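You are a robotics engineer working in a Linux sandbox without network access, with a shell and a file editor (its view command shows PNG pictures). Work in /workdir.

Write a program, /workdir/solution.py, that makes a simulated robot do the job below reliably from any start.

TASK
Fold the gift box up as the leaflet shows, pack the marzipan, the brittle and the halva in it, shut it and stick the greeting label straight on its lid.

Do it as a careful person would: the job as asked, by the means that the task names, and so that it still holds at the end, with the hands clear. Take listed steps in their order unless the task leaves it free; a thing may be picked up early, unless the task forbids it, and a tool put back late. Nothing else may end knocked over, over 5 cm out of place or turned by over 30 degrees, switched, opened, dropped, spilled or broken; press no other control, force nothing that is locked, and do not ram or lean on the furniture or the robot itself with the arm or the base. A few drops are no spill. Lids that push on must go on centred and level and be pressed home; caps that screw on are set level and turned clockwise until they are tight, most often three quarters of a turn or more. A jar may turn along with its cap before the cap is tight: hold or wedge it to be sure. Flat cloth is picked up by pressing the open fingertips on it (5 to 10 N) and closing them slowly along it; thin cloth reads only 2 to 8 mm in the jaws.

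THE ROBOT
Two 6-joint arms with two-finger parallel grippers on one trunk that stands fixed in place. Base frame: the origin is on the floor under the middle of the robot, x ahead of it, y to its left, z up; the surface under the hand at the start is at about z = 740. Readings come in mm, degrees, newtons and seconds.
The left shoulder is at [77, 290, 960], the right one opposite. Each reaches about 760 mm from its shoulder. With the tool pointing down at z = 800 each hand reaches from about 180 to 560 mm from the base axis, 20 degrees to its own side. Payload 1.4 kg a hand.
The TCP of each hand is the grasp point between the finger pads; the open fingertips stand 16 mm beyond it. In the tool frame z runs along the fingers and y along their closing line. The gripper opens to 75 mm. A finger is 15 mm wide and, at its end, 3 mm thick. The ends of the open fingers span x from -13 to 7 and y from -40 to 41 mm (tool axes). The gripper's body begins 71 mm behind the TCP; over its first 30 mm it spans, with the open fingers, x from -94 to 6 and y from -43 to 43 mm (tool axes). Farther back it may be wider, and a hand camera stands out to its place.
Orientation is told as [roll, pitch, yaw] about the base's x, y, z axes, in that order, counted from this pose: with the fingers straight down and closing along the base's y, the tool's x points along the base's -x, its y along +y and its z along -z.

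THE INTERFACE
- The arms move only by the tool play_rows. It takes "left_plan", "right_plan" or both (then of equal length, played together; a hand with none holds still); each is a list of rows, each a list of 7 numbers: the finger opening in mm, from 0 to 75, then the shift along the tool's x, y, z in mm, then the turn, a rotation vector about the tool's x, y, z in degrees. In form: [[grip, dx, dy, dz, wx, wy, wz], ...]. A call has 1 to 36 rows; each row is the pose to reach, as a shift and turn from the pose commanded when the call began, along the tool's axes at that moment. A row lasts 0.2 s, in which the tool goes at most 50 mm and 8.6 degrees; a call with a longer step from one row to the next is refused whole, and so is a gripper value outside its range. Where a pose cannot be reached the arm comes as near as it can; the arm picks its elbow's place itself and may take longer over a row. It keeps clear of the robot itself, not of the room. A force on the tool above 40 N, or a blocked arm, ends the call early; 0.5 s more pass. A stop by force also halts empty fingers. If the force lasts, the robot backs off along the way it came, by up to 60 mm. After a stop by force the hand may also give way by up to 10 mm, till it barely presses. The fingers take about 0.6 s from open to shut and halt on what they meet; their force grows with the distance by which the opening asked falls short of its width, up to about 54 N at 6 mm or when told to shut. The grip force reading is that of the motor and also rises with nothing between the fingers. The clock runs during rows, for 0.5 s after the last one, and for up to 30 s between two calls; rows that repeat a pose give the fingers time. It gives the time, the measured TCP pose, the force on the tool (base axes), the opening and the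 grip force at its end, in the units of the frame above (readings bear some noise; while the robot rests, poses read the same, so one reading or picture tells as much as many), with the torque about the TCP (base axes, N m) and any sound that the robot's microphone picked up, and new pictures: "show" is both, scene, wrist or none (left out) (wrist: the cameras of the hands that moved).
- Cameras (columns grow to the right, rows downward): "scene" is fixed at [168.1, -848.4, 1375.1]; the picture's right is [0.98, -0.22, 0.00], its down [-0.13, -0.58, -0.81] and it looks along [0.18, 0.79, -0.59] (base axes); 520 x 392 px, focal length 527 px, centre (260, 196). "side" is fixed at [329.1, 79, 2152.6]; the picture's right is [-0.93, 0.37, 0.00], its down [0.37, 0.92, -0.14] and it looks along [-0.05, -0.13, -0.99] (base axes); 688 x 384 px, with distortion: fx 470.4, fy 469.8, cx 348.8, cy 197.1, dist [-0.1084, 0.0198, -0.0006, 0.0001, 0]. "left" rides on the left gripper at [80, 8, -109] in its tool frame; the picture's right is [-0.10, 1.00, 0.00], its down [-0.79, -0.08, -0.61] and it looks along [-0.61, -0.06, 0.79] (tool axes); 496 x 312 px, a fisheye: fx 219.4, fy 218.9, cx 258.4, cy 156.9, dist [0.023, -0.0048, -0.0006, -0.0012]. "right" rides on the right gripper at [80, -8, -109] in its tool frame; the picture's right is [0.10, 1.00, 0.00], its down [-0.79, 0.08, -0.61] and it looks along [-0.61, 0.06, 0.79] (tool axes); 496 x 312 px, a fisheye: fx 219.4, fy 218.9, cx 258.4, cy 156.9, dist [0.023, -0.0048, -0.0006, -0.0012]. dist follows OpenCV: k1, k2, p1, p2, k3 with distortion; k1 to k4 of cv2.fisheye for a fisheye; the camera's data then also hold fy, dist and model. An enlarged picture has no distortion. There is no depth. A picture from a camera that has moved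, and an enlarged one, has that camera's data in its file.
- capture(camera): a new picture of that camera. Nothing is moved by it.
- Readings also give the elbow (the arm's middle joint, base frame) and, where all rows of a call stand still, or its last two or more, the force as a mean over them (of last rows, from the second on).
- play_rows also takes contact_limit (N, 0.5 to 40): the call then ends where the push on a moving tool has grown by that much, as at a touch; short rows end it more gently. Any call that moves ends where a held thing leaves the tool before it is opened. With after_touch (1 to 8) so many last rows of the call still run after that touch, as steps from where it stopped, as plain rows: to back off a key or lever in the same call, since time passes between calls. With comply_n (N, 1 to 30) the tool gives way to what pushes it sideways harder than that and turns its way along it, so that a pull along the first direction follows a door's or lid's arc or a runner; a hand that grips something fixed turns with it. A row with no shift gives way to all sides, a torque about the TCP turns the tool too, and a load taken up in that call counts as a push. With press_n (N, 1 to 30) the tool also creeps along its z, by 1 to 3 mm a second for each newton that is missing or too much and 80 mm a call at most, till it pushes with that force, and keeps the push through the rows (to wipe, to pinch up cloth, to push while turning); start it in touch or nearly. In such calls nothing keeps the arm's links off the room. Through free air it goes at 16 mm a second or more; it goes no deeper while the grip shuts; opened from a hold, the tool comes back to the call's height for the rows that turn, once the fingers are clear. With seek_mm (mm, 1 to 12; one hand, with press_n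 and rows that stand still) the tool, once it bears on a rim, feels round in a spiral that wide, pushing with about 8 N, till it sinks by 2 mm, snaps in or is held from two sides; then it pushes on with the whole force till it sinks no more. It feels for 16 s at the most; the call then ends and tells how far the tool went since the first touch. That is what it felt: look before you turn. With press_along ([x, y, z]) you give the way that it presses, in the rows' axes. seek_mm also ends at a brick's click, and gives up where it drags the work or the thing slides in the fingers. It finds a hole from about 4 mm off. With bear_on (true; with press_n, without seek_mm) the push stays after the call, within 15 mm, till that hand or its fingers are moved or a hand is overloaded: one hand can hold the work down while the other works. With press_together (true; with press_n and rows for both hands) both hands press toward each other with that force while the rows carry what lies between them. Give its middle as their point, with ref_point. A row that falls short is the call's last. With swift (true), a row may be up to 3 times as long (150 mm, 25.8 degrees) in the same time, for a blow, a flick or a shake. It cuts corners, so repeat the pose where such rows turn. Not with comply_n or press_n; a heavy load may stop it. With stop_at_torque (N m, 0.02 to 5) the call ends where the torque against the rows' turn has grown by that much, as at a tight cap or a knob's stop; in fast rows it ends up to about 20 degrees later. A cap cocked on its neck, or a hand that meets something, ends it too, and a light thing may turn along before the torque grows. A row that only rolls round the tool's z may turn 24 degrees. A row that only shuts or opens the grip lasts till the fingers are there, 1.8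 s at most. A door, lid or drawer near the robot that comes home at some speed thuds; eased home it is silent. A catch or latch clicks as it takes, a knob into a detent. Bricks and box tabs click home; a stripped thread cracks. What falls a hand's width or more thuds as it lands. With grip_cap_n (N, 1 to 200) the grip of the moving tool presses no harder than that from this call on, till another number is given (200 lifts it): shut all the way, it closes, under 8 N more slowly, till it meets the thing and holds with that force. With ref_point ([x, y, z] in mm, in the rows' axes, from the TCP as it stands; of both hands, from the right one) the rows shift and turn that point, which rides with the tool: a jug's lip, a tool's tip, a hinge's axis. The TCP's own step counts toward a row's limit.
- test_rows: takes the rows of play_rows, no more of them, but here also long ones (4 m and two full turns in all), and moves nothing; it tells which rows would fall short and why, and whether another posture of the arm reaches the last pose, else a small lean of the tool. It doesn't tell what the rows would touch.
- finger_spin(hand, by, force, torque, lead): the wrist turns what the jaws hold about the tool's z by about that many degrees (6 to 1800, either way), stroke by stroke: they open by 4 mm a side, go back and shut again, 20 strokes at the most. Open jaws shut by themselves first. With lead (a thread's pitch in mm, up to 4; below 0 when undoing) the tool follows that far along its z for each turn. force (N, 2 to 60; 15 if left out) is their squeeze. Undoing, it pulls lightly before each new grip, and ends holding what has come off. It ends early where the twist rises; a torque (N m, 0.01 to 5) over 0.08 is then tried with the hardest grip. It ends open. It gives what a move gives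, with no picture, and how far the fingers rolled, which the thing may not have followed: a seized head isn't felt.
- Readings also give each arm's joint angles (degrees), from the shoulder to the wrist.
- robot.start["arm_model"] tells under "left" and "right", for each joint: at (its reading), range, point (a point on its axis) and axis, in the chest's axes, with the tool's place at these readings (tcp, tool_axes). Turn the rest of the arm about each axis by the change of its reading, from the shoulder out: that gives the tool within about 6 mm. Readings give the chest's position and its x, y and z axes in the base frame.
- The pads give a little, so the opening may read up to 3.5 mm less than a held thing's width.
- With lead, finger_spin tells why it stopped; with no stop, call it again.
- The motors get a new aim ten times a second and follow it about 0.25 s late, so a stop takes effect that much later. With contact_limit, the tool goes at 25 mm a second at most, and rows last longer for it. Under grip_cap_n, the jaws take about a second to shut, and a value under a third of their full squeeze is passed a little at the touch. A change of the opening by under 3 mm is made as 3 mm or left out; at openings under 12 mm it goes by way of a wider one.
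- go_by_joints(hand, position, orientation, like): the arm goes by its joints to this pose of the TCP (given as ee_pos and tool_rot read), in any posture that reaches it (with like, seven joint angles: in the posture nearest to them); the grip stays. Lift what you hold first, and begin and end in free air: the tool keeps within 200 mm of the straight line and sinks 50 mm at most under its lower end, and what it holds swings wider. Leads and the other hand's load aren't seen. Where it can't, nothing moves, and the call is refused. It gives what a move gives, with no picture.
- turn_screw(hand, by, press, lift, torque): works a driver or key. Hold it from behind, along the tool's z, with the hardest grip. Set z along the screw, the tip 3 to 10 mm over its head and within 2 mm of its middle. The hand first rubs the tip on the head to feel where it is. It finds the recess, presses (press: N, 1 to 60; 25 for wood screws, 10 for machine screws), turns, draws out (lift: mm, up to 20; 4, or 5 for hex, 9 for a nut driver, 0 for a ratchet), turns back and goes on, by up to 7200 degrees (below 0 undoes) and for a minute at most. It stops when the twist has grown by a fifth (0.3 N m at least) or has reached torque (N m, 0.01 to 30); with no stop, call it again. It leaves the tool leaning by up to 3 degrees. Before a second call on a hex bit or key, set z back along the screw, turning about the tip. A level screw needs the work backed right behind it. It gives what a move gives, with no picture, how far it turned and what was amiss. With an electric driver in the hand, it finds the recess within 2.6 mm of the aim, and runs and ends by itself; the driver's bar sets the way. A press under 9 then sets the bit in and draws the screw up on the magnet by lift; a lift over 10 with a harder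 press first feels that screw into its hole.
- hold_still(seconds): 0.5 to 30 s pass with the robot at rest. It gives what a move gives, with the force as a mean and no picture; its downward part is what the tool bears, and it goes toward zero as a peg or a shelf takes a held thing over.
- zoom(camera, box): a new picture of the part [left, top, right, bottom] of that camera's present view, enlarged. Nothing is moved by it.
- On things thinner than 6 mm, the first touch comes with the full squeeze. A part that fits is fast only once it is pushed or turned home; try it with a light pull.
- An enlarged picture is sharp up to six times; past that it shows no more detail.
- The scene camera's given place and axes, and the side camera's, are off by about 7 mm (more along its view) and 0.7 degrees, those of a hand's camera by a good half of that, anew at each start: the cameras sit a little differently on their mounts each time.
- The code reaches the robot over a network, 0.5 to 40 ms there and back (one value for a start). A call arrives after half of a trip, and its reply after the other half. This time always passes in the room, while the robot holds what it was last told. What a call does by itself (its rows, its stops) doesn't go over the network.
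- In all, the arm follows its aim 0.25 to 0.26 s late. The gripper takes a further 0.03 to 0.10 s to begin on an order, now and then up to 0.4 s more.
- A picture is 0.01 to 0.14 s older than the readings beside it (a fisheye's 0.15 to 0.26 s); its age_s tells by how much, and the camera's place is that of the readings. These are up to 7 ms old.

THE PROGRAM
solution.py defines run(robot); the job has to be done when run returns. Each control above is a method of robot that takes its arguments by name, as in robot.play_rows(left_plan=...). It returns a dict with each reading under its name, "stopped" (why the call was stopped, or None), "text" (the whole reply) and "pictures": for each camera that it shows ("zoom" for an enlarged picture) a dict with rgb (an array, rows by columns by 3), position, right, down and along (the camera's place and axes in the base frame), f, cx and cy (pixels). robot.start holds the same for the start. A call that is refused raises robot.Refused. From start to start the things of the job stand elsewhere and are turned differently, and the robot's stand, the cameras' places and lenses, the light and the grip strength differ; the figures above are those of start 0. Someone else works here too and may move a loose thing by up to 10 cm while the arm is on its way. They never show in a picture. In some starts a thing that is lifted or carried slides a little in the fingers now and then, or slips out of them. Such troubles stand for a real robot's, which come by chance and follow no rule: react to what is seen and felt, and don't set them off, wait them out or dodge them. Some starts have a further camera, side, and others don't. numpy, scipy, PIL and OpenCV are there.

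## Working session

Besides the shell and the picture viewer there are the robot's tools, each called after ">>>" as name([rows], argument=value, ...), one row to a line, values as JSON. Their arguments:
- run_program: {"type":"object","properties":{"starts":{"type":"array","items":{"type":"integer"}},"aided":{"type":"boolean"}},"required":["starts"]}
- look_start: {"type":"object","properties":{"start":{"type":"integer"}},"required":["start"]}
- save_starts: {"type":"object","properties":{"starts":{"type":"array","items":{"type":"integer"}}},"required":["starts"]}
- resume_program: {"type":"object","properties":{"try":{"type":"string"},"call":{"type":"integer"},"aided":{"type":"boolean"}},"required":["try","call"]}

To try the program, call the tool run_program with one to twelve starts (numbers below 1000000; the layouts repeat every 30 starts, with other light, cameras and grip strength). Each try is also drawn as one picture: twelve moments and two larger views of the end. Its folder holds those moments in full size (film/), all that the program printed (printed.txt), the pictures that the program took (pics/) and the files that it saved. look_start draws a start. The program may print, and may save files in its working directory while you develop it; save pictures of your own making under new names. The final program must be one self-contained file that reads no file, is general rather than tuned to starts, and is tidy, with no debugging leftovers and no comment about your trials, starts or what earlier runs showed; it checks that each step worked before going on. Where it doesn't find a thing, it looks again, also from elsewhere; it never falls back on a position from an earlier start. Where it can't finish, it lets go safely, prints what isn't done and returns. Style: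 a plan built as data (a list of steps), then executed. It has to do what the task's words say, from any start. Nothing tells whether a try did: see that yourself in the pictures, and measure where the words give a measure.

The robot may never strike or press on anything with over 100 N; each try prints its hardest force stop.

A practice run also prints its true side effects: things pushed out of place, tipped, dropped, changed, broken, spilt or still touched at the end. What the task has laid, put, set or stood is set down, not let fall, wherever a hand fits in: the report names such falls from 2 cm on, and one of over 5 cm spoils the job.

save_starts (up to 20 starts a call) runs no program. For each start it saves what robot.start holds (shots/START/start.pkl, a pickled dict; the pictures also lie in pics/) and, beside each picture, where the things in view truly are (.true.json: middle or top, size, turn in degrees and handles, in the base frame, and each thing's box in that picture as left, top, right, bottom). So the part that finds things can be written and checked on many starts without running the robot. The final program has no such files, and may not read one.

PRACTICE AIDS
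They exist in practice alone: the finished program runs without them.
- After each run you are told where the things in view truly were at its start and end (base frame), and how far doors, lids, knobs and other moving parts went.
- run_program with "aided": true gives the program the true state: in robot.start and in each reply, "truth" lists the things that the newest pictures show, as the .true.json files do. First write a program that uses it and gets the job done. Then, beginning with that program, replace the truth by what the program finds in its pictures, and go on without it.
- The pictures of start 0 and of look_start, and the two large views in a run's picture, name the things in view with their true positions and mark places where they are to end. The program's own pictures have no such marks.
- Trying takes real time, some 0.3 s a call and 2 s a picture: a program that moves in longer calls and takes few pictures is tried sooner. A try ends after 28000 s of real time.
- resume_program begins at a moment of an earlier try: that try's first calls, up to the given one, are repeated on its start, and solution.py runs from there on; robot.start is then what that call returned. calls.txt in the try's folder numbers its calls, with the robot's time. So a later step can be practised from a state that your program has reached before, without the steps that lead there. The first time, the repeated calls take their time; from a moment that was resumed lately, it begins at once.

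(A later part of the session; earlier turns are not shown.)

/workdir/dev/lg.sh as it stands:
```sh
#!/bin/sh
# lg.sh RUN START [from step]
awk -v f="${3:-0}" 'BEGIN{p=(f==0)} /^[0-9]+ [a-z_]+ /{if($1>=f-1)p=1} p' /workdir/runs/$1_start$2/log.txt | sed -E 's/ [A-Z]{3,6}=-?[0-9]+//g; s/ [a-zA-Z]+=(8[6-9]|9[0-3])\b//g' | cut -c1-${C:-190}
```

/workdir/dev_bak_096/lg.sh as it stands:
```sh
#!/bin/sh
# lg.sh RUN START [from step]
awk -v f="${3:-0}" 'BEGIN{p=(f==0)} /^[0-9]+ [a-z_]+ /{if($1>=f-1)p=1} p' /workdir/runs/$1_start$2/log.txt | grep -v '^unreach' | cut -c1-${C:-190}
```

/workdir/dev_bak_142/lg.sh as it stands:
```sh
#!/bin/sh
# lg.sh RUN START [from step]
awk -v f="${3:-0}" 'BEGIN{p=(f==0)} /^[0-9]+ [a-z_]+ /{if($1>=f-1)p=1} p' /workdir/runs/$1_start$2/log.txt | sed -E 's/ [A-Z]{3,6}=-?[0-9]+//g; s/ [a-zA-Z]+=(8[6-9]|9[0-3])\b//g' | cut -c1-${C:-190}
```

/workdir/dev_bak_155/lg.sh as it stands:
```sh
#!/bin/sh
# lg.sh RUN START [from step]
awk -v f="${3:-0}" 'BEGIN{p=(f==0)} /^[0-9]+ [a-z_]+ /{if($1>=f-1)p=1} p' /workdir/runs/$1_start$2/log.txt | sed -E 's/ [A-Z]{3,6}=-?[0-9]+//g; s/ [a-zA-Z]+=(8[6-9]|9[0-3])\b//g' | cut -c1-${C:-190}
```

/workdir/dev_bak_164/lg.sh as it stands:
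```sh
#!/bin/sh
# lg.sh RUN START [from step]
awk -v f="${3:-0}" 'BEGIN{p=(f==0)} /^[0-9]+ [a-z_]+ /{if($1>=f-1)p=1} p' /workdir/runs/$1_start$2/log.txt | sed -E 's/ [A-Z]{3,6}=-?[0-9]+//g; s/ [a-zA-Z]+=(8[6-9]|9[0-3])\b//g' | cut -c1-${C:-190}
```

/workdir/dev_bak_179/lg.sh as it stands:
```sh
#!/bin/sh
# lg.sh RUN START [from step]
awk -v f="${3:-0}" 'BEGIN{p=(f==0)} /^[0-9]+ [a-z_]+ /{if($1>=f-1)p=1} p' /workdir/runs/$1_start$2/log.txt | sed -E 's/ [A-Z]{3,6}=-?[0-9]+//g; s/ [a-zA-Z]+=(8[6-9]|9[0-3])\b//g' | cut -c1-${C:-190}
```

>>> run_program(starts=[3,5,9,12,13,14], aided=true)

```text
start 3: the program ran to its end; ended at 969 s after 420 calls; force stops 1, the hardest at 40 N; side effects: none; picture: runs/180_start3/film.png
truly, at the start (base frame, mm): gift box middle [235.0, -115.0, 741.0], turned -93.0 degrees; marzipan middle [410.0, 258.0, 757.0], turned 89.0 degrees; gift box inside top [239.0, -115.0, 743.0], turned -93.0 degrees; brittle middle [328.0, 255.0, 756.0], turned 93.0 degrees; halva middle [246.0, 251.0, 757.0], turned 97.0 degrees; greeting label middle [377.0, -392.0, 815.0], turned -105.0 degrees; gift box back wall middle [328.0, -120.0, 741.0], turned to -0.0 degrees (shut 90.0, open 0.0); gift box left inner wall middle [246.0, 84.0, 741.0], turned to 0.0 degrees (shut 90.0, open 0.0); gift box left wall top middle [244.0, 50.0, 741.0], turned to 0.0 degrees (shut 90.0, open 0.0); gift box right back ear middle [320.0, -242.0, 741.0], turned to 0.0 degrees (shut 90.0, open 0.0); gift box left back ear middle [333.0, 2.0, 741.0], turned to 0.0 degrees (shut 90.0, open 0.0); gift box lid middle [419.0, -125.0, 741.0], turned to -0.0 degrees (shut 90.0, open 0.0); gift box left outer wall middle [242.0, 15.0, 741.0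], turned to 0.0 degrees (shut 90.0, open 0.0); gift box right outer wall middle [228.0, -245.0, 741.0], turned to 0.0 degrees (shut 90.0, open 0.0); gift box right lid wing middle [414.0, -235.0, 741.0], turned to 0.0 degrees (shut 90.0, open 0.0); sweets board middle [328.0, 255.0, 744.0], turned 93.0 degrees
truly, at the end (base frame, mm): gift box middle [378.0, -17.0, 741.0], turned -84.0 degrees; marzipan middle [371.0, 45.0, 752.0], turned -174.0 degrees; gift box inside top [382.0, -17.0, 743.0], turned -84.0 degrees; brittle middle [383.0, -63.0, 751.0], turned -173.0 degrees; halva middle [376.0, -4.0, 752.0], turned -175.0 degrees; greeting label middle [386.0, -27.0, 804.0], turned -85.0 degrees; gift box right wall top middle [388.0, -112.0, 805.0], turned to 85.7 degrees (shut 90.0, open 0.0); gift box left wall top middle [368.0, 78.0, 805.0], turned to 87.4 degrees (shut 90.0, open 0.0); gift box right lid wing middle [388.0, -103.0, 779.0], turned to 90.8 degrees (shut 90.0, open 0.0); gift box right outer wall middle [388.0, -115.0, 773.0], turned to 89.6 degrees (shut 90.0, open 0.0); gift box right front ear middle [354.0, -115.0, 772.0], turned to 89.5 degrees (shut 90.0, open 0.0); gift box right inner wall middle [388.0, -108.0, 774.0], turned to 93.6 degrees (shut 90.0, open 0.0); gift box left lid wing middle [369.0, 69.0, 779.0], turned to 91.1 degrees (shut 90.0, open 0.0); gift box left outer wall middle [367.0, 81.0, 773.0], turned to 89.6 degrees (shut 90.0, open 0.0); gift box left front ear middle [333.0, 74.0, 772.0], turned to 89.5 degrees (shut 90.0, open 0.0); gift box left inner wall middle [368.0, 74.0, 774.0], turned to 91.9 degrees (shut 90.0, open 0.0)
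truly, parts that move: gift box back wall turns from 90 (shut) to 0 (open) degrees: -0 at the start, -0 to 137.5 on the way, 91.1 at the end; gift box left inner wall turns from 90 (shut) to 0 (open) degrees: 0 at the start, 0 to 98.4 on the way, 91.9 at the end; gift box left wall top turns from 90 (shut) to 0 (open) degrees: 0 at the start, 0 to 98.7 on the way, 87.4 at the end; gift box right back ear turns from 90 (shut) to 0 (open) degrees: 0 at the start, 0 to 148.1 on the way, 89.6 at the end; gift box left back ear turns from 90 (shut) to 0 (open) degrees: 0 at the start, -1.7 to 148.2 on the way, 89.6 at the end; gift box lid turns from 90 (shut) to 0 (open) degrees: -0 at the start, -20.6 to 91.1 on the way, 91.1 at the end; gift box left outer wall turns from 90 (shut) to 0 (open) degrees: 0 at the start, -0.1 to 90.5 on the way, 89.6 at the end; gift box right outer wall turns from 90 (shut) to 0 (open) degrees: 0 at the start, 0 to 90.4 on the way, 89.6 at the end
DONE 420 label 9,-11,62,-1,2 2,62,10,180,0 2,-46,10,-179,0 1,13,10,179,0 []

start 5: the program ran to its end; ended at 1107 s after 504 calls; force stops 0; side effects: none; picture: runs/180_start5/film.png
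truly, at the start (base frame, mm): gift box middle [242.0, -21.0, 741.0], turned -92.0 degrees; marzipan middle [218.0, 426.0, 757.0], turned -143.0 degrees; gift box inside top [246.0, -21.0, 743.0], turned -92.0 degrees; brittle middle [271.0, 364.0, 756.0], turned -139.0 degrees; halva middle [324.0, 302.0, 757.0], turned -135.0 degrees; greeting label middle [380.0, -342.0, 815.0], turned -79.0 degrees; gift box back wall middle [336.0, -24.0, 741.0], turned to -0.0 degrees (shut 90.0, open 0.0); gift box right outer wall middle [239.0, -151.0, 741.0], turned to 0.0 degrees (shut 90.0, open 0.0); gift box front wall middle [150.0, -18.0, 741.0], turned to 0.0 degrees (shut 90.0, open 0.0); gift box right back ear middle [330.0, -146.0, 741.0], turned to 0.0 degrees (shut 90.0, open 0.0); gift box left outer wall middle [246.0, 109.0, 741.0], turned to 0.0 degrees (shut 90.0, open 0.0); gift box right wall top middle [238.0, -186.0, 741.0], turned to 0.0 degrees (shut 90.0, open 0.0); gift box left back ear middle [338.0, 99.0, 741.0], turned to 0.0 degrees (shut 90.0, open 0.0); gift box right front ear middle [147.0, -141.0, 741.0], turned to -0.0 degrees (shut 90.0, open 0.0); sweets board middle [271.0, 364.0, 744.0], turned -139.0 degrees; gift box lid middle [427.0, -27.0, 741.0], turned to -0.0 degrees (shut 90.0, open 0.0)
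truly, at the end (base frame, mm): gift box middle [370.0, -41.0, 741.0], turned -89.0 degrees; marzipan middle [369.0, 22.0, 752.0], turned 177.0 degrees; gift box inside top [374.0, -41.0, 743.0], turned -89.0 degrees; brittle middle [369.0, -89.0, 751.0], turned -180.0 degrees; halva middle [371.0, -28.0, 752.0], turned 178.0 degrees; greeting label middle [372.0, -47.0, 804.0], turned -90.0 degrees; gift box left wall top middle [369.0, 54.0, 804.0], turned to 92.8 degrees (shut 90.0, open 0.0); gift box right wall top middle [372.0, -136.0, 805.0], turned to 87.5 degrees (shut 90.0, open 0.0); gift box left front ear middle [335.0, 54.0, 772.0], turned to 89.5 degrees (shut 90.0, open 0.0); gift box left outer wall middle [369.0, 58.0, 773.0], turned to 89.6 degrees (shut 90.0, open 0.0); gift box left lid wing middle [370.0, 44.0, 779.0], turned to 93.9 degrees (shut 90.0, open 0.0); gift box left inner wall middle [369.0, 50.0, 773.0], turned to 86.6 degrees (shut 90.0, open 0.0); gift box right outer wall middle [372.0, -140.0, 773.0], turned to 89.6 degrees (shut 90.0, open 0.0); gift box right lid wing middle [372.0, -127.0, 779.0], turned to 92.1 degrees (shut 90.0, open 0.0); gift box right front ear middle [337.0, -137.0, 772.0], turned to 89.5 degrees (shut 90.0, open 0.0); gift box right inner wall middle [372.0, -132.0, 774.0], turned to 91.8 degrees (shut 90.0, open 0.0)
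truly, parts that move: gift box back wall turns from 90 (shut) to 0 (open) degrees: -0 at the start, -0 to 136.8 on the way, 90.8 at the end; gift box right outer wall turns from 90 (shut) to 0 (open) degrees: 0 at the start, 0 to 90.4 on the way, 89.6 at the end; gift box front wall turns from 90 (shut) to 0 (open) degrees: 0 at the start, 0 to 157.9 on the way, 89.4 at the end; gift box right back ear turns from 90 (shut) to 0 (open) degrees: 0 at the start, -0.1 to 149.8 on the way, 89.6 at the end; gift box left outer wall turns from 90 (shut) to 0 (open) degrees: 0 at the start, -0.2 to 90.4 on the way, 89.6 at the end; gift box right wall top turns from 90 (shut) to 0 (open) degrees: 0 at the start, 0 to 92.4 on the way, 87.5 at the end; gift box left back ear turns from 90 (shut) to 0 (open) degrees: 0 at the start, -2.8 to 149.3 on the way, 89.6 at the end; gift box right front ear turns from 90 (shut) to 0 (open) degrees: -0 at the start, -68.2 to 151 on the way, 89.5 at the end
DONE 504 label 3,-6,62,-1,2 0,63,10,176,0 -1,-48,10,179,0 2,13,10,177,0 ['16lift_side@201']

start 9: the program ran to its end; ended at 971 s after 426 calls; force stops 1, the hardest at 40 N; side effects: none; picture: runs/180_start9/film.png
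truly, at the start (base frame, mm): gift box middle [295.0, -152.0, 741.0], turned -67.0 degrees; marzipan middle [382.0, 201.0, 757.0], turned 37.0 degrees; gift box inside top [299.0, -150.0, 743.0], turned -67.0 degrees; brittle middle [328.0, 263.0, 756.0], turned 41.0 degrees; halva middle [275.0, 325.0, 757.0], turned 45.0 degrees; greeting label middle [431.0, -374.0, 815.0], turned -119.0 degrees; gift box back wall middle [381.0, -116.0, 741.0], turned to -0.0 degrees (shut 90.0, open 0.0); gift box right back ear middle [427.0, -229.0, 741.0], turned to 0.0 degrees (shut 90.0, open 0.0); gift box right outer wall middle [345.0, -271.0, 741.0], turned to 0.0 degrees (shut 90.0, open 0.0); gift box lid middle [465.0, -80.0, 741.0], turned to -0.0 degrees (shut 90.0, open 0.0); gift box right wall top middle [359.0, -304.0, 741.0], turned to 0.0 degrees (shut 90.0, open 0.0); gift box front wall middle [210.0, -187.0, 741.0], turned to 0.0 degrees (shut 90.0, open 0.0); gift box right lid wing middle [509.0, -182.0, 741.0], turned to 0.0 degrees (shut 90.0, open 0.0); gift box left back ear middle [333.0, -3.0, 741.0], turned to 0.0 degrees (shut 90.0, open 0.0); gift box right front ear middle [258.0, -300.0, 741.0], turned to -0.0 degrees (shut 90.0, open 0.0); gift box left inner wall middle [218.0, 32.0, 741.0], turned to 0.0 degrees (shut 90.0, open 0.0)
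truly, at the end (base frame, mm): gift box middle [367.0, -31.0, 741.0], turned -84.0 degrees; marzipan middle [364.0, 31.0, 752.0], turned 4.0 degrees; gift box inside top [371.0, -31.0, 743.0], turned -84.0 degrees; brittle middle [373.0, -77.0, 751.0], turned 8.0 degrees; halva middle [365.0, -17.0, 752.0], turned 5.0 degrees; greeting label middle [372.0, -35.0, 804.0], turned -85.0 degrees; gift box right wall top middle [377.0, -126.0, 805.0], turned to 83.1 degrees (shut 90.0, open 0.0); gift box left wall top middle [358.0, 63.0, 804.0], turned to 93.7 degrees (shut 90.0, open 0.0); gift box left outer wall middle [358.0, 67.0, 773.0], turned to 89.6 degrees (shut 90.0, open 0.0); gift box right lid wing middle [376.0, -118.0, 779.0], turned to 89.3 degrees (shut 90.0, open 0.0); gift box left lid wing middle [359.0, 54.0, 779.0], turned to 93.0 degrees (shut 90.0, open 0.0); gift box left front ear middle [324.0, 60.0, 772.0], turned to 89.5 degrees (shut 90.0, open 0.0); gift box right outer wall middle [377.0, -129.0, 773.0], turned to 89.6 degrees (shut 90.0, open 0.0); gift box right front ear middle [342.0, -129.0, 772.0], turned to 89.5 degrees (shut 90.0, open 0.0); gift box right inner wall middle [376.0, -122.0, 774.0], turned to 96.2 degrees (shut 90.0, open 0.0); gift box left inner wall middle [358.0, 60.0, 773.0], turned to 85.7 degrees (shut 90.0, open 0.0)
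truly, parts that move: gift box back wall turns from 90 (shut) to 0 (open) degrees: -0 at the start, -0.1 to 137.7 on the way, 91.1 at the end; gift box right back ear turns from 90 (shut) to 0 (open) degrees: 0 at the start, -0.1 to 148.5 on the way, 89.6 at the end; gift box right outer wall turns from 90 (shut) to 0 (open) degrees: 0 at the start, -1.4 to 90.4 on the way, 89.6 at the end; gift box lid turns from 90 (shut) to 0 (open) degrees: -0 at the start, -22.6 to 91.1 on the way, 91.1 at the end; gift box right wall top turns from 90 (shut) to 0 (open) degrees: 0 at the start, 0 to 84.5 on the way, 83.1 at the end; gift box front wall turns from 90 (shut) to 0 (open) degrees: 0 at the start, 0 to 152.5 on the way, 89.3 at the end; gift box right lid wing turns from 90 (shut) to 0 (open) degrees: 0 at the start, 0 to 151.6 on the way, 89.3 at the end; gift box left back ear turns from 90 (shut) to 0 (open) degrees: 0 at the start, -1.8 to 148.9 on the way, 89.6 at the end
DONE 426 label 5,-4,62,-1,2 4,62,10,-2,0 2,-46,10,2,0 0,14,10,-1,0 []

start 12: the program ran to its end; ended at 988 s after 419 calls; force stops 0; side effects: none; picture: runs/180_start12/film.png
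truly, at the start (base frame, mm): gift box middle [462.0, -98.0, 741.0], turned -119.0 degrees; marzipan middle [439.0, 326.0, 757.0], turned -134.0 degrees; gift box inside top [466.0, -100.0, 743.0], turned -119.0 degrees; brittle middle [501.0, 274.0, 756.0], turned -130.0 degrees; halva middle [564.0, 221.0, 757.0], turned -126.0 degrees; greeting label middle [551.0, -481.0, 815.0], turned -109.0 degrees; gift box right front ear middle [323.0, -160.0, 741.0], turned to -0.0 degrees (shut 90.0, open 0.0); gift box front wall middle [381.0, -53.0, 741.0], turned to 0.0 degrees (shut 90.0, open 0.0); gift box right outer wall middle [399.0, -212.0, 741.0], turned to 0.0 degrees (shut 90.0, open 0.0); gift box right wall top middle [382.0, -242.0, 741.0], turned to 0.0 degrees (shut 90.0, open 0.0); gift box right inner wall middle [365.0, -272.0, 741.0], turned to 0.0 degrees (shut 90.0, open 0.0); gift box right back ear middle [483.0, -250.0, 741.0], turned to 0.0 degrees (shut 90.0, open 0.0); gift box left front ear middle [442.0, 53.0, 741.0], turned to -0.0 degrees (shut 90.0, open 0.0); gift box back wall middle [544.0, -144.0, 741.0], turned to -0.0 degrees (shut 90.0, open 0.0); gift box left outer wall middle [526.0, 15.0, 741.0], turned to 0.0 degrees (shut 90.0, open 0.0); gift box left wall top middle [543.0, 45.0, 741.0], turned to 0.0 degrees (shut 90.0, open 0.0)
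truly, at the end (base frame, mm): gift box middle [373.0, -24.0, 741.0], turned -83.0 degrees; marzipan middle [367.0, 40.0, 752.0], turned -174.0 degrees; gift box inside top [377.0, -23.0, 743.0], turned -83.0 degrees; brittle middle [376.0, -69.0, 751.0], turned -173.0 degrees; halva middle [372.0, -12.0, 752.0], turned -173.0 degrees; greeting label middle [377.0, -27.0, 804.0], turned -82.0 degrees; gift box right wall top middle [385.0, -118.0, 805.0], turned to 83.1 degrees (shut 90.0, open 0.0); gift box left wall top middle [360.0, 71.0, 804.0], turned to 93.9 degrees (shut 90.0, open 0.0); gift box right lid wing middle [384.0, -110.0, 779.0], turned to 90.9 degrees (shut 90.0, open 0.0); gift box right outer wall middle [385.0, -122.0, 773.0], turned to 89.6 degrees (shut 90.0, open 0.0); gift box right front ear middle [351.0, -123.0, 772.0], turned to 89.5 degrees (shut 90.0, open 0.0); gift box right inner wall middle [384.0, -114.0, 774.0], turned to 96.2 degrees (shut 90.0, open 0.0); gift box left lid wing middle [362.0, 62.0, 779.0], turned to 90.5 degrees (shut 90.0, open 0.0); gift box left outer wall middle [360.0, 74.0, 773.0], turned to 89.6 degrees (shut 90.0, open 0.0); gift box left front ear middle [326.0, 66.0, 772.0], turned to 89.5 degrees (shut 90.0, open 0.0); gift box left inner wall middle [361.0, 67.0, 773.0], turned to 85.4 degrees (shut 90.0, open 0.0)
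truly, parts that move: gift box right front ear turns from 90 (shut) to 0 (open) degrees: -0 at the start, -58.8 to 147.7 on the way, 89.5 at the end; gift box front wall turns from 90 (shut) to 0 (open) degrees: 0 at the start, -0.2 to 155 on the way, 89.3 at the end; gift box right outer wall turns from 90 (shut) to 0 (open) degrees: 0 at the start, -0.1 to 90.4 on the way, 89.6 at the end; gift box right wall top turns from 90 (shut) to 0 (open) degrees: 0 at the start, 0 to 88.2 on the way, 83.1 at the end; gift box right inner wall turns from 90 (shut) to 0 (open) degrees: 0 at the start, -0.4 to 110.3 on the way, 96.2 at the end; gift box right back ear turns from 90 (shut) to 0 (open) degrees: 0 at the start, -1.7 to 151.1 on the way, 89.6 at the end; gift box left front ear turns from 90 (shut) to 0 (open) degrees: -0 at the start, -58.8 to 148.8 on the way, 89.5 at the end; gift box back wall turns from 90 (shut) to 0 (open) degrees: -0 at the start, -0 to 137.3 on the way, 91.1 at the end
DONE 419 label 5,-3,62,1,2 4,64,10,179,0 -1,-45,10,180,0 2,12,10,180,0 []

start 13: the program ran to its end; ended at 1197 s after 508 calls; force stops 3, the hardest at 40 N; side effects: eid board was pushed out of place; eid box flap is still touched; picture: runs/180_start13/film.png
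truly, at the start (base frame, mm): gift box middle [299.0, -137.0, 741.0], turned -62.0 degrees; marzipan middle [285.0, 157.0, 757.0], turned -51.0 degrees; gift box inside top [303.0, -135.0, 743.0], turned -62.0 degrees; brittle middle [345.0, 213.0, 756.0], turned -47.0 degrees; halva middle [405.0, 269.0, 757.0], turned -43.0 degrees; greeting label middle [399.0, -476.0, 815.0], turned -98.0 degrees; gift box left back ear middle [322.0, 14.0, 741.0], turned to 0.0 degrees (shut 90.0, open 0.0); sweets board middle [345.0, 213.0, 744.0], turned -47.0 degrees; gift box right outer wall middle [361.0, -252.0, 741.0], turned to 0.0 degrees (shut 90.0, open 0.0); gift box right wall top middle [377.0, -283.0, 741.0], turned to 0.0 degrees (shut 90.0, open 0.0); gift box right front ear middle [277.0, -289.0, 741.0], turned to -0.0 degrees (shut 90.0, open 0.0); gift box left lid wing middle [410.0, 48.0, 741.0], turned to 0.0 degrees (shut 90.0, open 0.0); gift box left inner wall middle [205.0, 38.0, 741.0], turned to 0.0 degrees (shut 90.0, open 0.0); gift box left wall top middle [221.0, 8.0, 741.0], turned to 0.0 degrees (shut 90.0, open 0.0); gift box right inner wall middle [394.0, -313.0, 741.0], turned to 0.0 degrees (shut 90.0, open 0.0); gift box right back ear middle [438.0, -202.0, 741.0], turned to 0.0 degrees (shut 90.0, open 0.0)
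truly, at the end (base frame, mm): gift box middle [383.0, -74.0, 743.0], turned -93.0 degrees; marzipan middle [390.0, -13.0, 753.0], turned -4.0 degrees; gift box inside top [387.0, -74.0, 744.0], turned -93.0 degrees; brittle middle [380.0, -123.0, 753.0], turned -3.0 degrees; halva middle [384.0, -64.0, 753.0], turned -4.0 degrees; greeting label middle [399.0, -476.0, 815.0], turned -98.0 degrees; gift box left wall top middle [387.0, 21.0, 805.0], turned to 92.0 degrees (shut 90.0, open 0.0); gift box tuck flap middle [404.0, -75.0, 949.0], turned to -10.0 degrees (shut 90.0, open 0.0); gift box left lid wing middle [407.0, 10.0, 858.0], turned to 94.2 degrees (shut 90.0, open 0.0); gift box left front ear middle [353.0, 22.0, 772.0], turned to 89.5 degrees (shut 90.0, open 0.0); gift box left outer wall middle [387.0, 24.0, 774.0], turned to 89.6 degrees (shut 90.0, open 0.0); gift box left inner wall middle [387.0, 17.0, 774.0], turned to 87.4 degrees (shut 90.0, open 0.0); gift box right lid wing middle [399.0, -161.0, 858.0], turned to 92.8 degrees (shut 90.0, open 0.0); gift box left back ear middle [421.0, 19.0, 774.0], turned to 89.5 degrees (shut 90.0, open 0.0); gift box lid middle [426.0, -76.0, 864.0], turned to 16.7 degrees (shut 90.0, open 0.0); gift box front wall middle [322.0, -71.0, 773.0], turned to 90.2 degrees (shut 90.0, open 0.0)
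truly, parts that move: gift box left back ear turns from 90 (shut) to 0 (open) degrees: 0 at the start, -19.4 to 136.8 on the way, 89.5 at the end; gift box right outer wall turns from 90 (shut) to 0 (open) degrees: 0 at the start, -1.4 to 90.4 on the way, 89.6 at the end; gift box right wall top turns from 90 (shut) to 0 (open) degrees: 0 at the start, 0 to 89.7 on the way, 86.1 at the end; gift box right front ear turns from 90 (shut) to 0 (open) degrees: -0 at the start, -43.3 to 151.3 on the way, 89.5 at the end; gift box left lid wing turns from 90 (shut) to 0 (open) degrees: 0 at the start, -27.6 to 157.5 on the way, 94.2 at the end; gift box left inner wall turns from 90 (shut) to 0 (open) degrees: 0 at the start, -2.1 to 105 on the way, 87.4 at the end; gift box left wall top turns from 90 (shut) to 0 (open) degrees: 0 at the start, 0 to 99.3 on the way, 92 at the end; gift box right inner wall turns from 90 (shut) to 0 (open) degrees: 0 at the start, 0 to 111.3 on the way, 93.3 at the end
END 61recover 508 ['8raise_front@99', '28roll_side@307', '39pack@383', '55lower_lid@472', '60pin_box@505']

start 14: the program ran to its end; ended at 1000 s after 413 calls; force stops 0; side effects: none; picture: runs/180_start14/film.png
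truly, at the start (base frame, mm): gift box middle [282.0, 16.0, 741.0], turned -84.0 degrees; marzipan middle [546.0, 367.0, 757.0], turned 127.0 degrees; gift box inside top [286.0, 17.0, 743.0], turned -84.0 degrees; brittle middle [484.0, 313.0, 756.0], turned 131.0 degrees; halva middle [423.0, 259.0, 757.0], turned 135.0 degrees; greeting label middle [376.0, -433.0, 815.0], turned -75.0 degrees; gift box right outer wall middle [296.0, -113.0, 741.0], turned to 0.0 degrees (shut 90.0, open 0.0); gift box right wall top middle [299.0, -148.0, 741.0], turned to 0.0 degrees (shut 90.0, open 0.0); gift box right back ear middle [386.0, -96.0, 741.0], turned to 0.0 degrees (shut 90.0, open 0.0); gift box right inner wall middle [303.0, -182.0, 741.0], turned to 0.0 degrees (shut 90.0, open 0.0); gift box right front ear middle [204.0, -115.0, 741.0], turned to -0.0 degrees (shut 90.0, open 0.0); gift box back wall middle [374.0, 26.0, 741.0], turned to -0.0 degrees (shut 90.0, open 0.0); gift box left inner wall middle [261.0, 214.0, 741.0], turned to 0.0 degrees (shut 90.0, open 0.0); gift box left wall top middle [264.0, 180.0, 741.0], turned to 0.0 degrees (shut 90.0, open 0.0); gift box front wall middle [190.0, 6.0, 741.0], turned to 0.0 degrees (shut 90.0, open 0.0); gift box right lid wing middle [478.0, -74.0, 741.0], turned to 0.0 degrees (shut 90.0, open 0.0)
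truly, at the end (base frame, mm): gift box middle [365.0, -22.0, 741.0], turned -86.0 degrees; marzipan middle [363.0, 39.0, 752.0], turned -179.0 degrees; gift box inside top [369.0, -22.0, 743.0], turned -86.0 degrees; brittle middle [372.0, -73.0, 751.0], turned -178.0 degrees; halva middle [367.0, -14.0, 752.0], turned -177.0 degrees; greeting label middle [374.0, -28.0, 804.0], turned -87.0 degrees; gift box left wall top middle [359.0, 73.0, 804.0], turned to 90.5 degrees (shut 90.0, open 0.0); gift box right wall top middle [371.0, -117.0, 805.0], turned to 87.8 degrees (shut 90.0, open 0.0); gift box left lid wing middle [360.0, 65.0, 779.0], turned to 89.0 degrees (shut 90.0, open 0.0); gift box left outer wall middle [358.0, 76.0, 773.0], turned to 89.6 degrees (shut 90.0, open 0.0); gift box left front ear middle [324.0, 71.0, 772.0], turned to 89.5 degrees (shut 90.0, open 0.0); gift box right lid wing middle [371.0, -108.0, 779.0], turned to 90.5 degrees (shut 90.0, open 0.0); gift box left inner wall middle [359.0, 69.0, 773.0], turned to 88.9 degrees (shut 90.0, open 0.0); gift box right outer wall middle [372.0, -120.0, 773.0], turned to 89.6 degrees (shut 90.0, open 0.0); gift box right front ear middle [337.0, -119.0, 772.0], turned to 89.5 degrees (shut 90.0, open 0.0); gift box right inner wall middle [371.0, -113.0, 774.0], turned to 91.5 degrees (shut 90.0, open 0.0)
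truly, parts that move: gift box right outer wall turns from 90 (shut) to 0 (open) degrees: 0 at the start, 0 to 90.4 on the way, 89.6 at the end; gift box right wall top turns from 90 (shut) to 0 (open) degrees: 0 at the start, 0 to 98.2 on the way, 87.8 at the end; gift box right back ear turns from 90 (shut) to 0 (open) degrees: 0 at the start, 0 to 148 on the way, 89.6 at the end; gift box right inner wall turns from 90 (shut) to 0 (open) degrees: 0 at the start, -0.8 to 109.7 on the way, 91.5 at the end; gift box right front ear turns from 90 (shut) to 0 (open) degrees: -0 at the start, -31.3 to 145 on the way, 89.5 at the end; gift box back wall turns from 90 (shut) to 0 (open) degrees: -0 at the start, -0 to 137.9 on the way, 91.1 at the end; gift box left inner wall turns from 90 (shut) to 0 (open) degrees: 0 at the start, 0 to 89.6 on the way, 88.9 at the end; gift box left wall top turns from 90 (shut) to 0 (open) degrees: 0 at the start, 0 to 99 on the way, 90.5 at the end
DONE 413 label 10,-7,62,-1,2 4,61,10,177,0 5,-51,10,178,0 4,8,10,179,0 ['22lift_side@223']
```

```bash
cd /workdir; C=170 dev/lg.sh 180 13 | grep -v "^   hold\|^to \|HEARD" | cut -c1-200
```

```text
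0 find_blank @ 4 299,-137,28,0  
1 calibrate @ 23 299,-137,28,0  
   found marzipan=0.50 brittle=0.59 halva=0.90 label=0.49
   found marzipan=0.50 brittle=0.59 halva=0.90 label=0.94
   found marzipan=0.93 brittle=0.89 halva=0.90 label=0.94
    marz 3,-11,-2    brit 5,-14,-4    halv 8,-16,-3    gree -22,-18,-3
2 find_things @ 31 299,-137,28,0  
3 drag_blank @ 34 299,-137,28,0  
4 prise_back_ears @ 43 301,-139,29,0  earBL=17 earBR=17
   to 410,-140,-10
   HITCH stopped in row 7 (left hand): the held thing left the tool; the commanded pose is now the  453,-34,797 432,-266,793 F-0,0,1 F-0,-0,2
5 raise_back @ 52 403,-149,16,0  back=65 earBL=29 earBR=79 wingL=-21
  look#3 l 385 0.82 d-15,-9,-4 earBR=59(81) wingL=0(-20) earBL=39(30)
unreachable left [425.   27.4 838.6] [ 28.6  25.1 118.4] [ 18.9  52.2  77.4  63.6  49.2 114.5] 3.5926243290011026
unreachable left [420.8 -17.5 789.7] [ 28.6  25.1 118.4] [ 24.   64.1  67.2  62.3  47.3 114.5] 5.026687169619869
  look#4 r 379 0.90 d-16,-12,-3 earBL=2(-16) wingL=0(-20)
unreachable left [427.3 -16.3 791. ] [ 23.9  26.  116.3] [ 24.1  61.8  69.9  57.9  49.7 114.5] 5.199765398979565
unreachable left [359.7 -38.4 779.1] [-49.5  19.2  83.9] [ 49.9  42.8 141.4 -59.  107.4 114.5] 5.059461083421289
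  look#5 lr 682 0.88 d-10,-12,-3 wingL=0(-20)
6 crease_back @ 68 340,-154,-1,0 earBR=6 wingL=-20
  look#6 r 269 0.73 d-13,-12,-3 wingL=0(-20)
  look#9 l 260 0.67 d-12,-13,-3 back=75(58)
7 lift_front @ 89 343,-155,-2,0 back=58 earBR=6 front=18
  look#10 l 159 0.67 d-11,-13,-3 back=75(58)
   HITCH row 5 (row 5: the arm would meet the robot's body; short by 4.0 mm and 8.0 degrees) 198,-127,771 F0,2,2 F-6,-4,26
   HITCH row 1 (row 1: the arm would meet the robot's body; short by 4.0 mm and 6.0 degrees) 198,-127,764 F1,1,3 F-6,-4,26
  look#11 l 250 0.64 d-10,-20,-3 back=67(58) wingL=0(-20)
fold the front wall up: the front wall slipped off the finger
   HITCH stopped in row 2 (right hand): the force on the tool passed its limit at 40 N (the reading 345,-222,758 F1,-1,1 F-2,-2,8
  look#12 lr 856 0.89 d-11,-13,-2 wingL=0(-20)
9 recover @ 110 350,-155,-1,0 earBR=6 earFL=30 wingL=-20
10 lift_front @ 110 350,-155,-1,0 earBR=6 earFL=30 wingL=-20
11 raise_front @ 123 353,-153,-1,0  back=60 earBR=6 earFL=30 front=52
12 flatten_front_ears @ 130 353,-153,-1,0  back=60 earBR=6 earFL=6 front=44
   insist 8 -16,-3,2 -11,4,12
   insist 11 -15,-3,2 -13,5,14
   insist 14 -12,-3,0 -15,5,16
   HITCH stopped in row 4 (right hand): the force on the tool passed its limit at 40 N (the reading 322,-110,785 F2,-0,0 F3,-1,2
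   insist 17 -2,34,-29 -5,1,8
   insist 8 -6,20,-19 -3,3,1
  look#20 r 343 0.56 d-12,-17,-3
  look#21 l 263 0.90 d-12,-20,-4
   insist 8 -16,-19,25 -7,3,14
   insist 11 -15,-20,25 -8,3,17
   insist 14 -14,-19,24 -8,2,19
   insist 17 -13,-19,23 -8,3,21
   HITCH stopped in row 3 (right hand): the force on the tool passed its limit at 40 N (the reading 365,-105,786 F-1,2,-0 F-4,-4,13
   insist 20 5,-18,9 -3,-7,10
   insist 8 9,-7,12 -2,-2,10
   insist 11 9,-7,11 -3,-0,12
   insist 14 12,-7,7 -5,0,12
  look#22 lr 929 0.86 d-6,-17,-3 wingL=0(-20)
13 crease_front @ 172 389,-145,-18,0 earBR=7 earFL=-14 earFR=-22 wingL=-20
  look#23 l 302 0.69 d-5,-17,-3(117) wingL=0(-20)
   ahead 0
  look#25 r 234 0.88 d-1,-8,-5 wingL=0(-20)
14 crease_ear right F @ 185 396,-129,-3,0  back=65 earFL=-14 wingL=-20
  look#26 l 182 0.47 d-3,-18,-4 wingL=0(-20)
   ahead 0
  look#28 r 349 0.85 d-4,-7,-5 wingL=0(-19)
15 crease_ear right F @ 197 395,-131,-2,0  back=65 earFL=-14 front=85 wingL=-19
  look#29 l 285 0.71 d-8,-16,-2 wingL=0(-19)
   ahead 0
  look#31 r 297 0.91 d-9,-17,-2 wingL=0(-19)
16 crease_ear right B @ 209 396,-131,-3,0 back=73 earFL=-14 front=85 wingL=-19
  look#32 r 260 0.91 d-13,-14,-2 wingL=0(-19)
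   ahead 0
  look#33 l 291 0.62 d-10,-14,-3(77)
17 crease_ear left F @ 223 396,-131,-3,0  back=73 earFL=84 front=78
   ahead 0
18 crease_ear left B @ 236 399,-132,-4,0 back=70 earFL=84 front=81
   to 392,-110,-20
  look#38 lr 1093 0.84 d-9,-17,-3 wingL=0(-19)
  look#40 lr 935 0.84 d-2,-15,-3 wingL=0(-19)
19 slide_box right @ 249 392,-101,-16,0 earBL=80 earFL=84 wingL=-19
  look#41 l 254 0.91 d-3,-20,-3 wingL=0(-19)
   HITCH row 28 (row 28: the arm would meet the robot's body; short by 3.0 mm and 1.0 degrees) 312,-280,807 F-4,2,18 F-1,-3,4
20 lift_side right @ 264 391,-102,-16,0 back=70 earBL=80 earFL=84 front=79 innerR=10 outerR=43 topR=15
  look#43 l 521 0.89 d-4,-18,-3 wingL=0(-19)
21 hold_back_wall left @ 269 391,-102,-14,0 earFL=84 front=79 innerR=10 topR=15 wingL=-19
   press 17 6 -3,6,24 5,10,5 15.2
   press 13 8 -11,1,21 4,8,5 12.5
   press 9.5 8 -9,0,22 4,8,5 10.6
   press 6 8 -9,-1,21 4,7,5 8.7
22 roll_side right @ 275 395,-97,-13,0 earFL=84 innerR=111 topR=69 wingL=-19
   press 6 13 -8,-1,25 2,8,4 8.7
   press 9.5 13 -7,0,27 3,8,3 9.9
   press 6 13 -8,1,24 3,8,3 9.1
   press 9.5 13 -5,4,23 3,8,1 11.4
  look#44 lr 888 0.79 d-1,-15,-3 wingL=0(-19)
23 lock_side right @ 286 396,-99,-15,0 earFL=84 wingL=-19
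24 slide_box left @ 286 396,-99,-15,0 earFL=84 wingL=-19
  look#45 r 481 0.68 d-3,-13,-3 wingL=0(-19)
25 hold_side_wall right @ 290 396,-97,-15,0 wingL=-19
26 lift_side left @ 299 395,-98,-15,0 innerL=5 topL=20
27 hold_side_wall right @ 299 395,-98,-15,0 innerL=5 topL=20
   press 17 6 -5,2,16 -2,-7,17 19.4
   press 13 8 -5,3,19 -1,-6,17 16.3
   press 9.5 8 -10,9,17 -2,-6,17 16.3
   press 6 8 -10,8,16 -1,-6,17 16.0
roll the left side over the ears: the side wall is not folded over the ears
  look#47 lr 962 0.70 d-3,-14,-3 wingL=0(-19)(51)(52)
29 recover @ 316 394,-99,-17,0 innerL=51 topL=52 wingL=-19
  look#48 r 453 0.70 d-3,-14,-2 wingL=0(-19)
30 hold_side_wall right @ 320 393,-98,-16,0 innerL=50 wingL=-19
   HITCH stopped in row 3 (left hand): the held thing left the tool; the commanded pose is now the  421,-26,767 F-0,2,-2 F-1,1,3
   press 17 6 -8,5,10 -14,-3,-4 17.5
   press 13 8 -5,0,11 -14,-3,-4 14.4
   HITCH stopped in row 2 (left hand): the held thing left the tool; the commanded pose is now the  421,-26,767 F-0,1,1 F-0,0,2
   press 9.5 8 -3,-2,16 -12,-0,-5 9.5
31 roll_side left @ 327 393,-103,-18,0 innerL=97 topL=83
  look#49 lr 996 0.73 d-1,-18,-4 wingL=0(-19)
32 lock_side left @ 333 393,-101,-17,0 topL=83 wingL=-19
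   to 372,-80,5
  look#50 lr 950 0.77 d-2,-17,-3 wingL=0(-19)
  look#52 lr 911 0.76 d-8,-13,-3 wingL=0(-19)
33 slide_box lid @ 345 378,-70,8,0 innerL=96 topL=83 wingL=-19
34 park right @ 346 378,-70,8,0 innerL=96 topL=83 wingL=-19
   spot marzipan 0.99 96,37,-1 e -1,1,1
   spot marzipan 0.99 -1,0,-2 e -2,3,-1
   reach -3,3,-2
   spot marzipan 0.82 2,-0,2 e -3,3,-2
   reach -1,-1,3
   gap 33.1 -8,-32,-176 True 34
35 pick marzipan @ 358 378,-70,8,0 innerL=96 topL=83 wingL=-19
  look#53 l 447 0.77 d-4,-14,-3 wingL=0(-19)
   in hand 0.71 -3,-0,2 -0,0,0
   lies 4,58,10,-1,0 59
36 pack marzipan @ 369 378,-70,8,0 innerL=96 topL=83 wingL=-19
37 park right @ 370 378,-70,8,0 innerL=96 topL=83 wingL=-19
   spot brittle 0.95 -1,-3,-1 e -3,2,-3
   reach -3,1,-1
   spot brittle 0.94 0,0,1 e -3,1,-1
   reach -1,1,2
   gap 41.4 0,-32,180 True 70
38 pick brittle @ 380 378,-70,8,0 wingL=-19
  look#54 l 389 0.59 d-4,-15,-6
pack the brittle: the box is not to be made out
  look#55 lr 666 0.76 d-7,-13,-3 wingL=0(-19)
40 recover @ 393 378,-70,8,0 innerL=96 topL=83 wingL=-19
41 park right @ 394 378,-70,8,0 innerL=96 topL=83 wingL=-19
42 pick brittle @ 394 378,-70,8,0 innerL=96 topL=83 wingL=-19
   in hand 0.66 1,0,1 0,-1,0
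   lies 0,-48,10,-1,0 -47
43 pack brittle @ 405 378,-70,8,0
44 park right @ 406 378,-70,8,0
   spot halva 0.90 -2,-1,0 e -3,3,0
   reach -2,0,1
   spot halva 0.95 -0,-1,0 e -2,0,1
   reach -2,0,2
   gap 45.6 0,-22,180 True 74
45 pick halva @ 416 378,-70,8,0
   in hand 0.67 0,0,2 0,-2,0
   lies 2,11,10,-1,0 14
46 pack halva @ 427 378,-70,8,0 innerL=96 topL=83
   HITCH row 3 (row 3: the arm would meet the other arm; short by 19.0 mm and 1.0 degrees) 364,-251,942 F1,1,-4 F7,-1,2
  look#58 l 367 0.78 d-15,-16,-5 wingL=0(-19)
47 hold_tuck left @ 432 378,-70,8,0 topL=83 wingL=-19
  look#59 r 398 0.72 d-13,-15,-4 wingL=0(-19)
  look#60 r 346 0.65 d-6,-14,-0 wingL=0(-19)
   wing 147 87
  look#61 r 420 0.69 d-8,-13,-2 wingL=0(-19)
  look#62 r 385 0.71 d-15,-14,-4 wingL=0(-19)
   wing 157 92
48 crease_wing right @ 444 386,-72,12,0 topL=83 wingL=-19
  look#63 r 500 0.84 d-13,-8,-4 wingL=0(-19)
49 hold_tuck right @ 450 385,-71,11,0 innerL=96 topL=83 wingL=-19
  look#64 l 458 0.77 d-12,-13,-3 wingL=0(-19)
   wing 147 89
50 crease_wing left @ 456 387,-72,11,0 innerL=96 topL=83
51 hold_tuck right @ 456 387,-72,11,0 innerL=96 topL=83
   pin -43,96,63 -5,6,18
52 pin_box left @ 460 387,-73,11,0
53 fold_tuck right @ 465 388,-73,11,0 tuck=67
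54 pin_box left @ 465 388,-73,11,0 tuck=67
   lid 4,3,8  lid=34.1 tuck=130.5
   HITCH stopped in row 6 (right hand): the held thing left the tool; the commanded pose is now the 356,-117,826 F-0,1,2 F0,-1,2
   lid 17,7,21  lid=44.9 tuck=132.8
shut the lid: the lid does not go down
56 recover @ 482 368,-90,-1,0 lid=16 tuck=76
unreachable right [ 333.7 -247.8  921. ] [-81.2  -0.1  92.7] [ 43.2 -13.8 171.5 -38.6 136.6 -68.8] 4.8070865700970025
unreachable right [ 333.7 -235.3  916.9] [-91.3   0.8 101.7] [ 47.9   0.5 171.5 -56.6 144.2 -70.2] 8.786968443694652
57 hold_tuck right @ 488 382,-67,-1,4 lid=8
  look#70 l 468 0.66 d-22,-31,-4 tuck=0(-12) lid=0(13)
  look#71 l 380 0.63 d-8,-30,-3 tuck=0(-15) lid=0(22)
   wing 147 90
58 crease_wing left @ 494 387,-67,-3,4 lid=22 tuck=-15 wingL=94
59 hold_tuck right @ 494 387,-67,-3,4 lid=22 tuck=-15 wingL=94
  look#72 l 473 0.83 d-8,-29,-4 tuck=0(-14) lid=0(21)
   pin -45,94,53 -0,-0,9
   pin -46,92,54 -3,2,11
   pin -73,124,18 0,-1,2
fold the tuck flap: the finger misses the top of the wall
```

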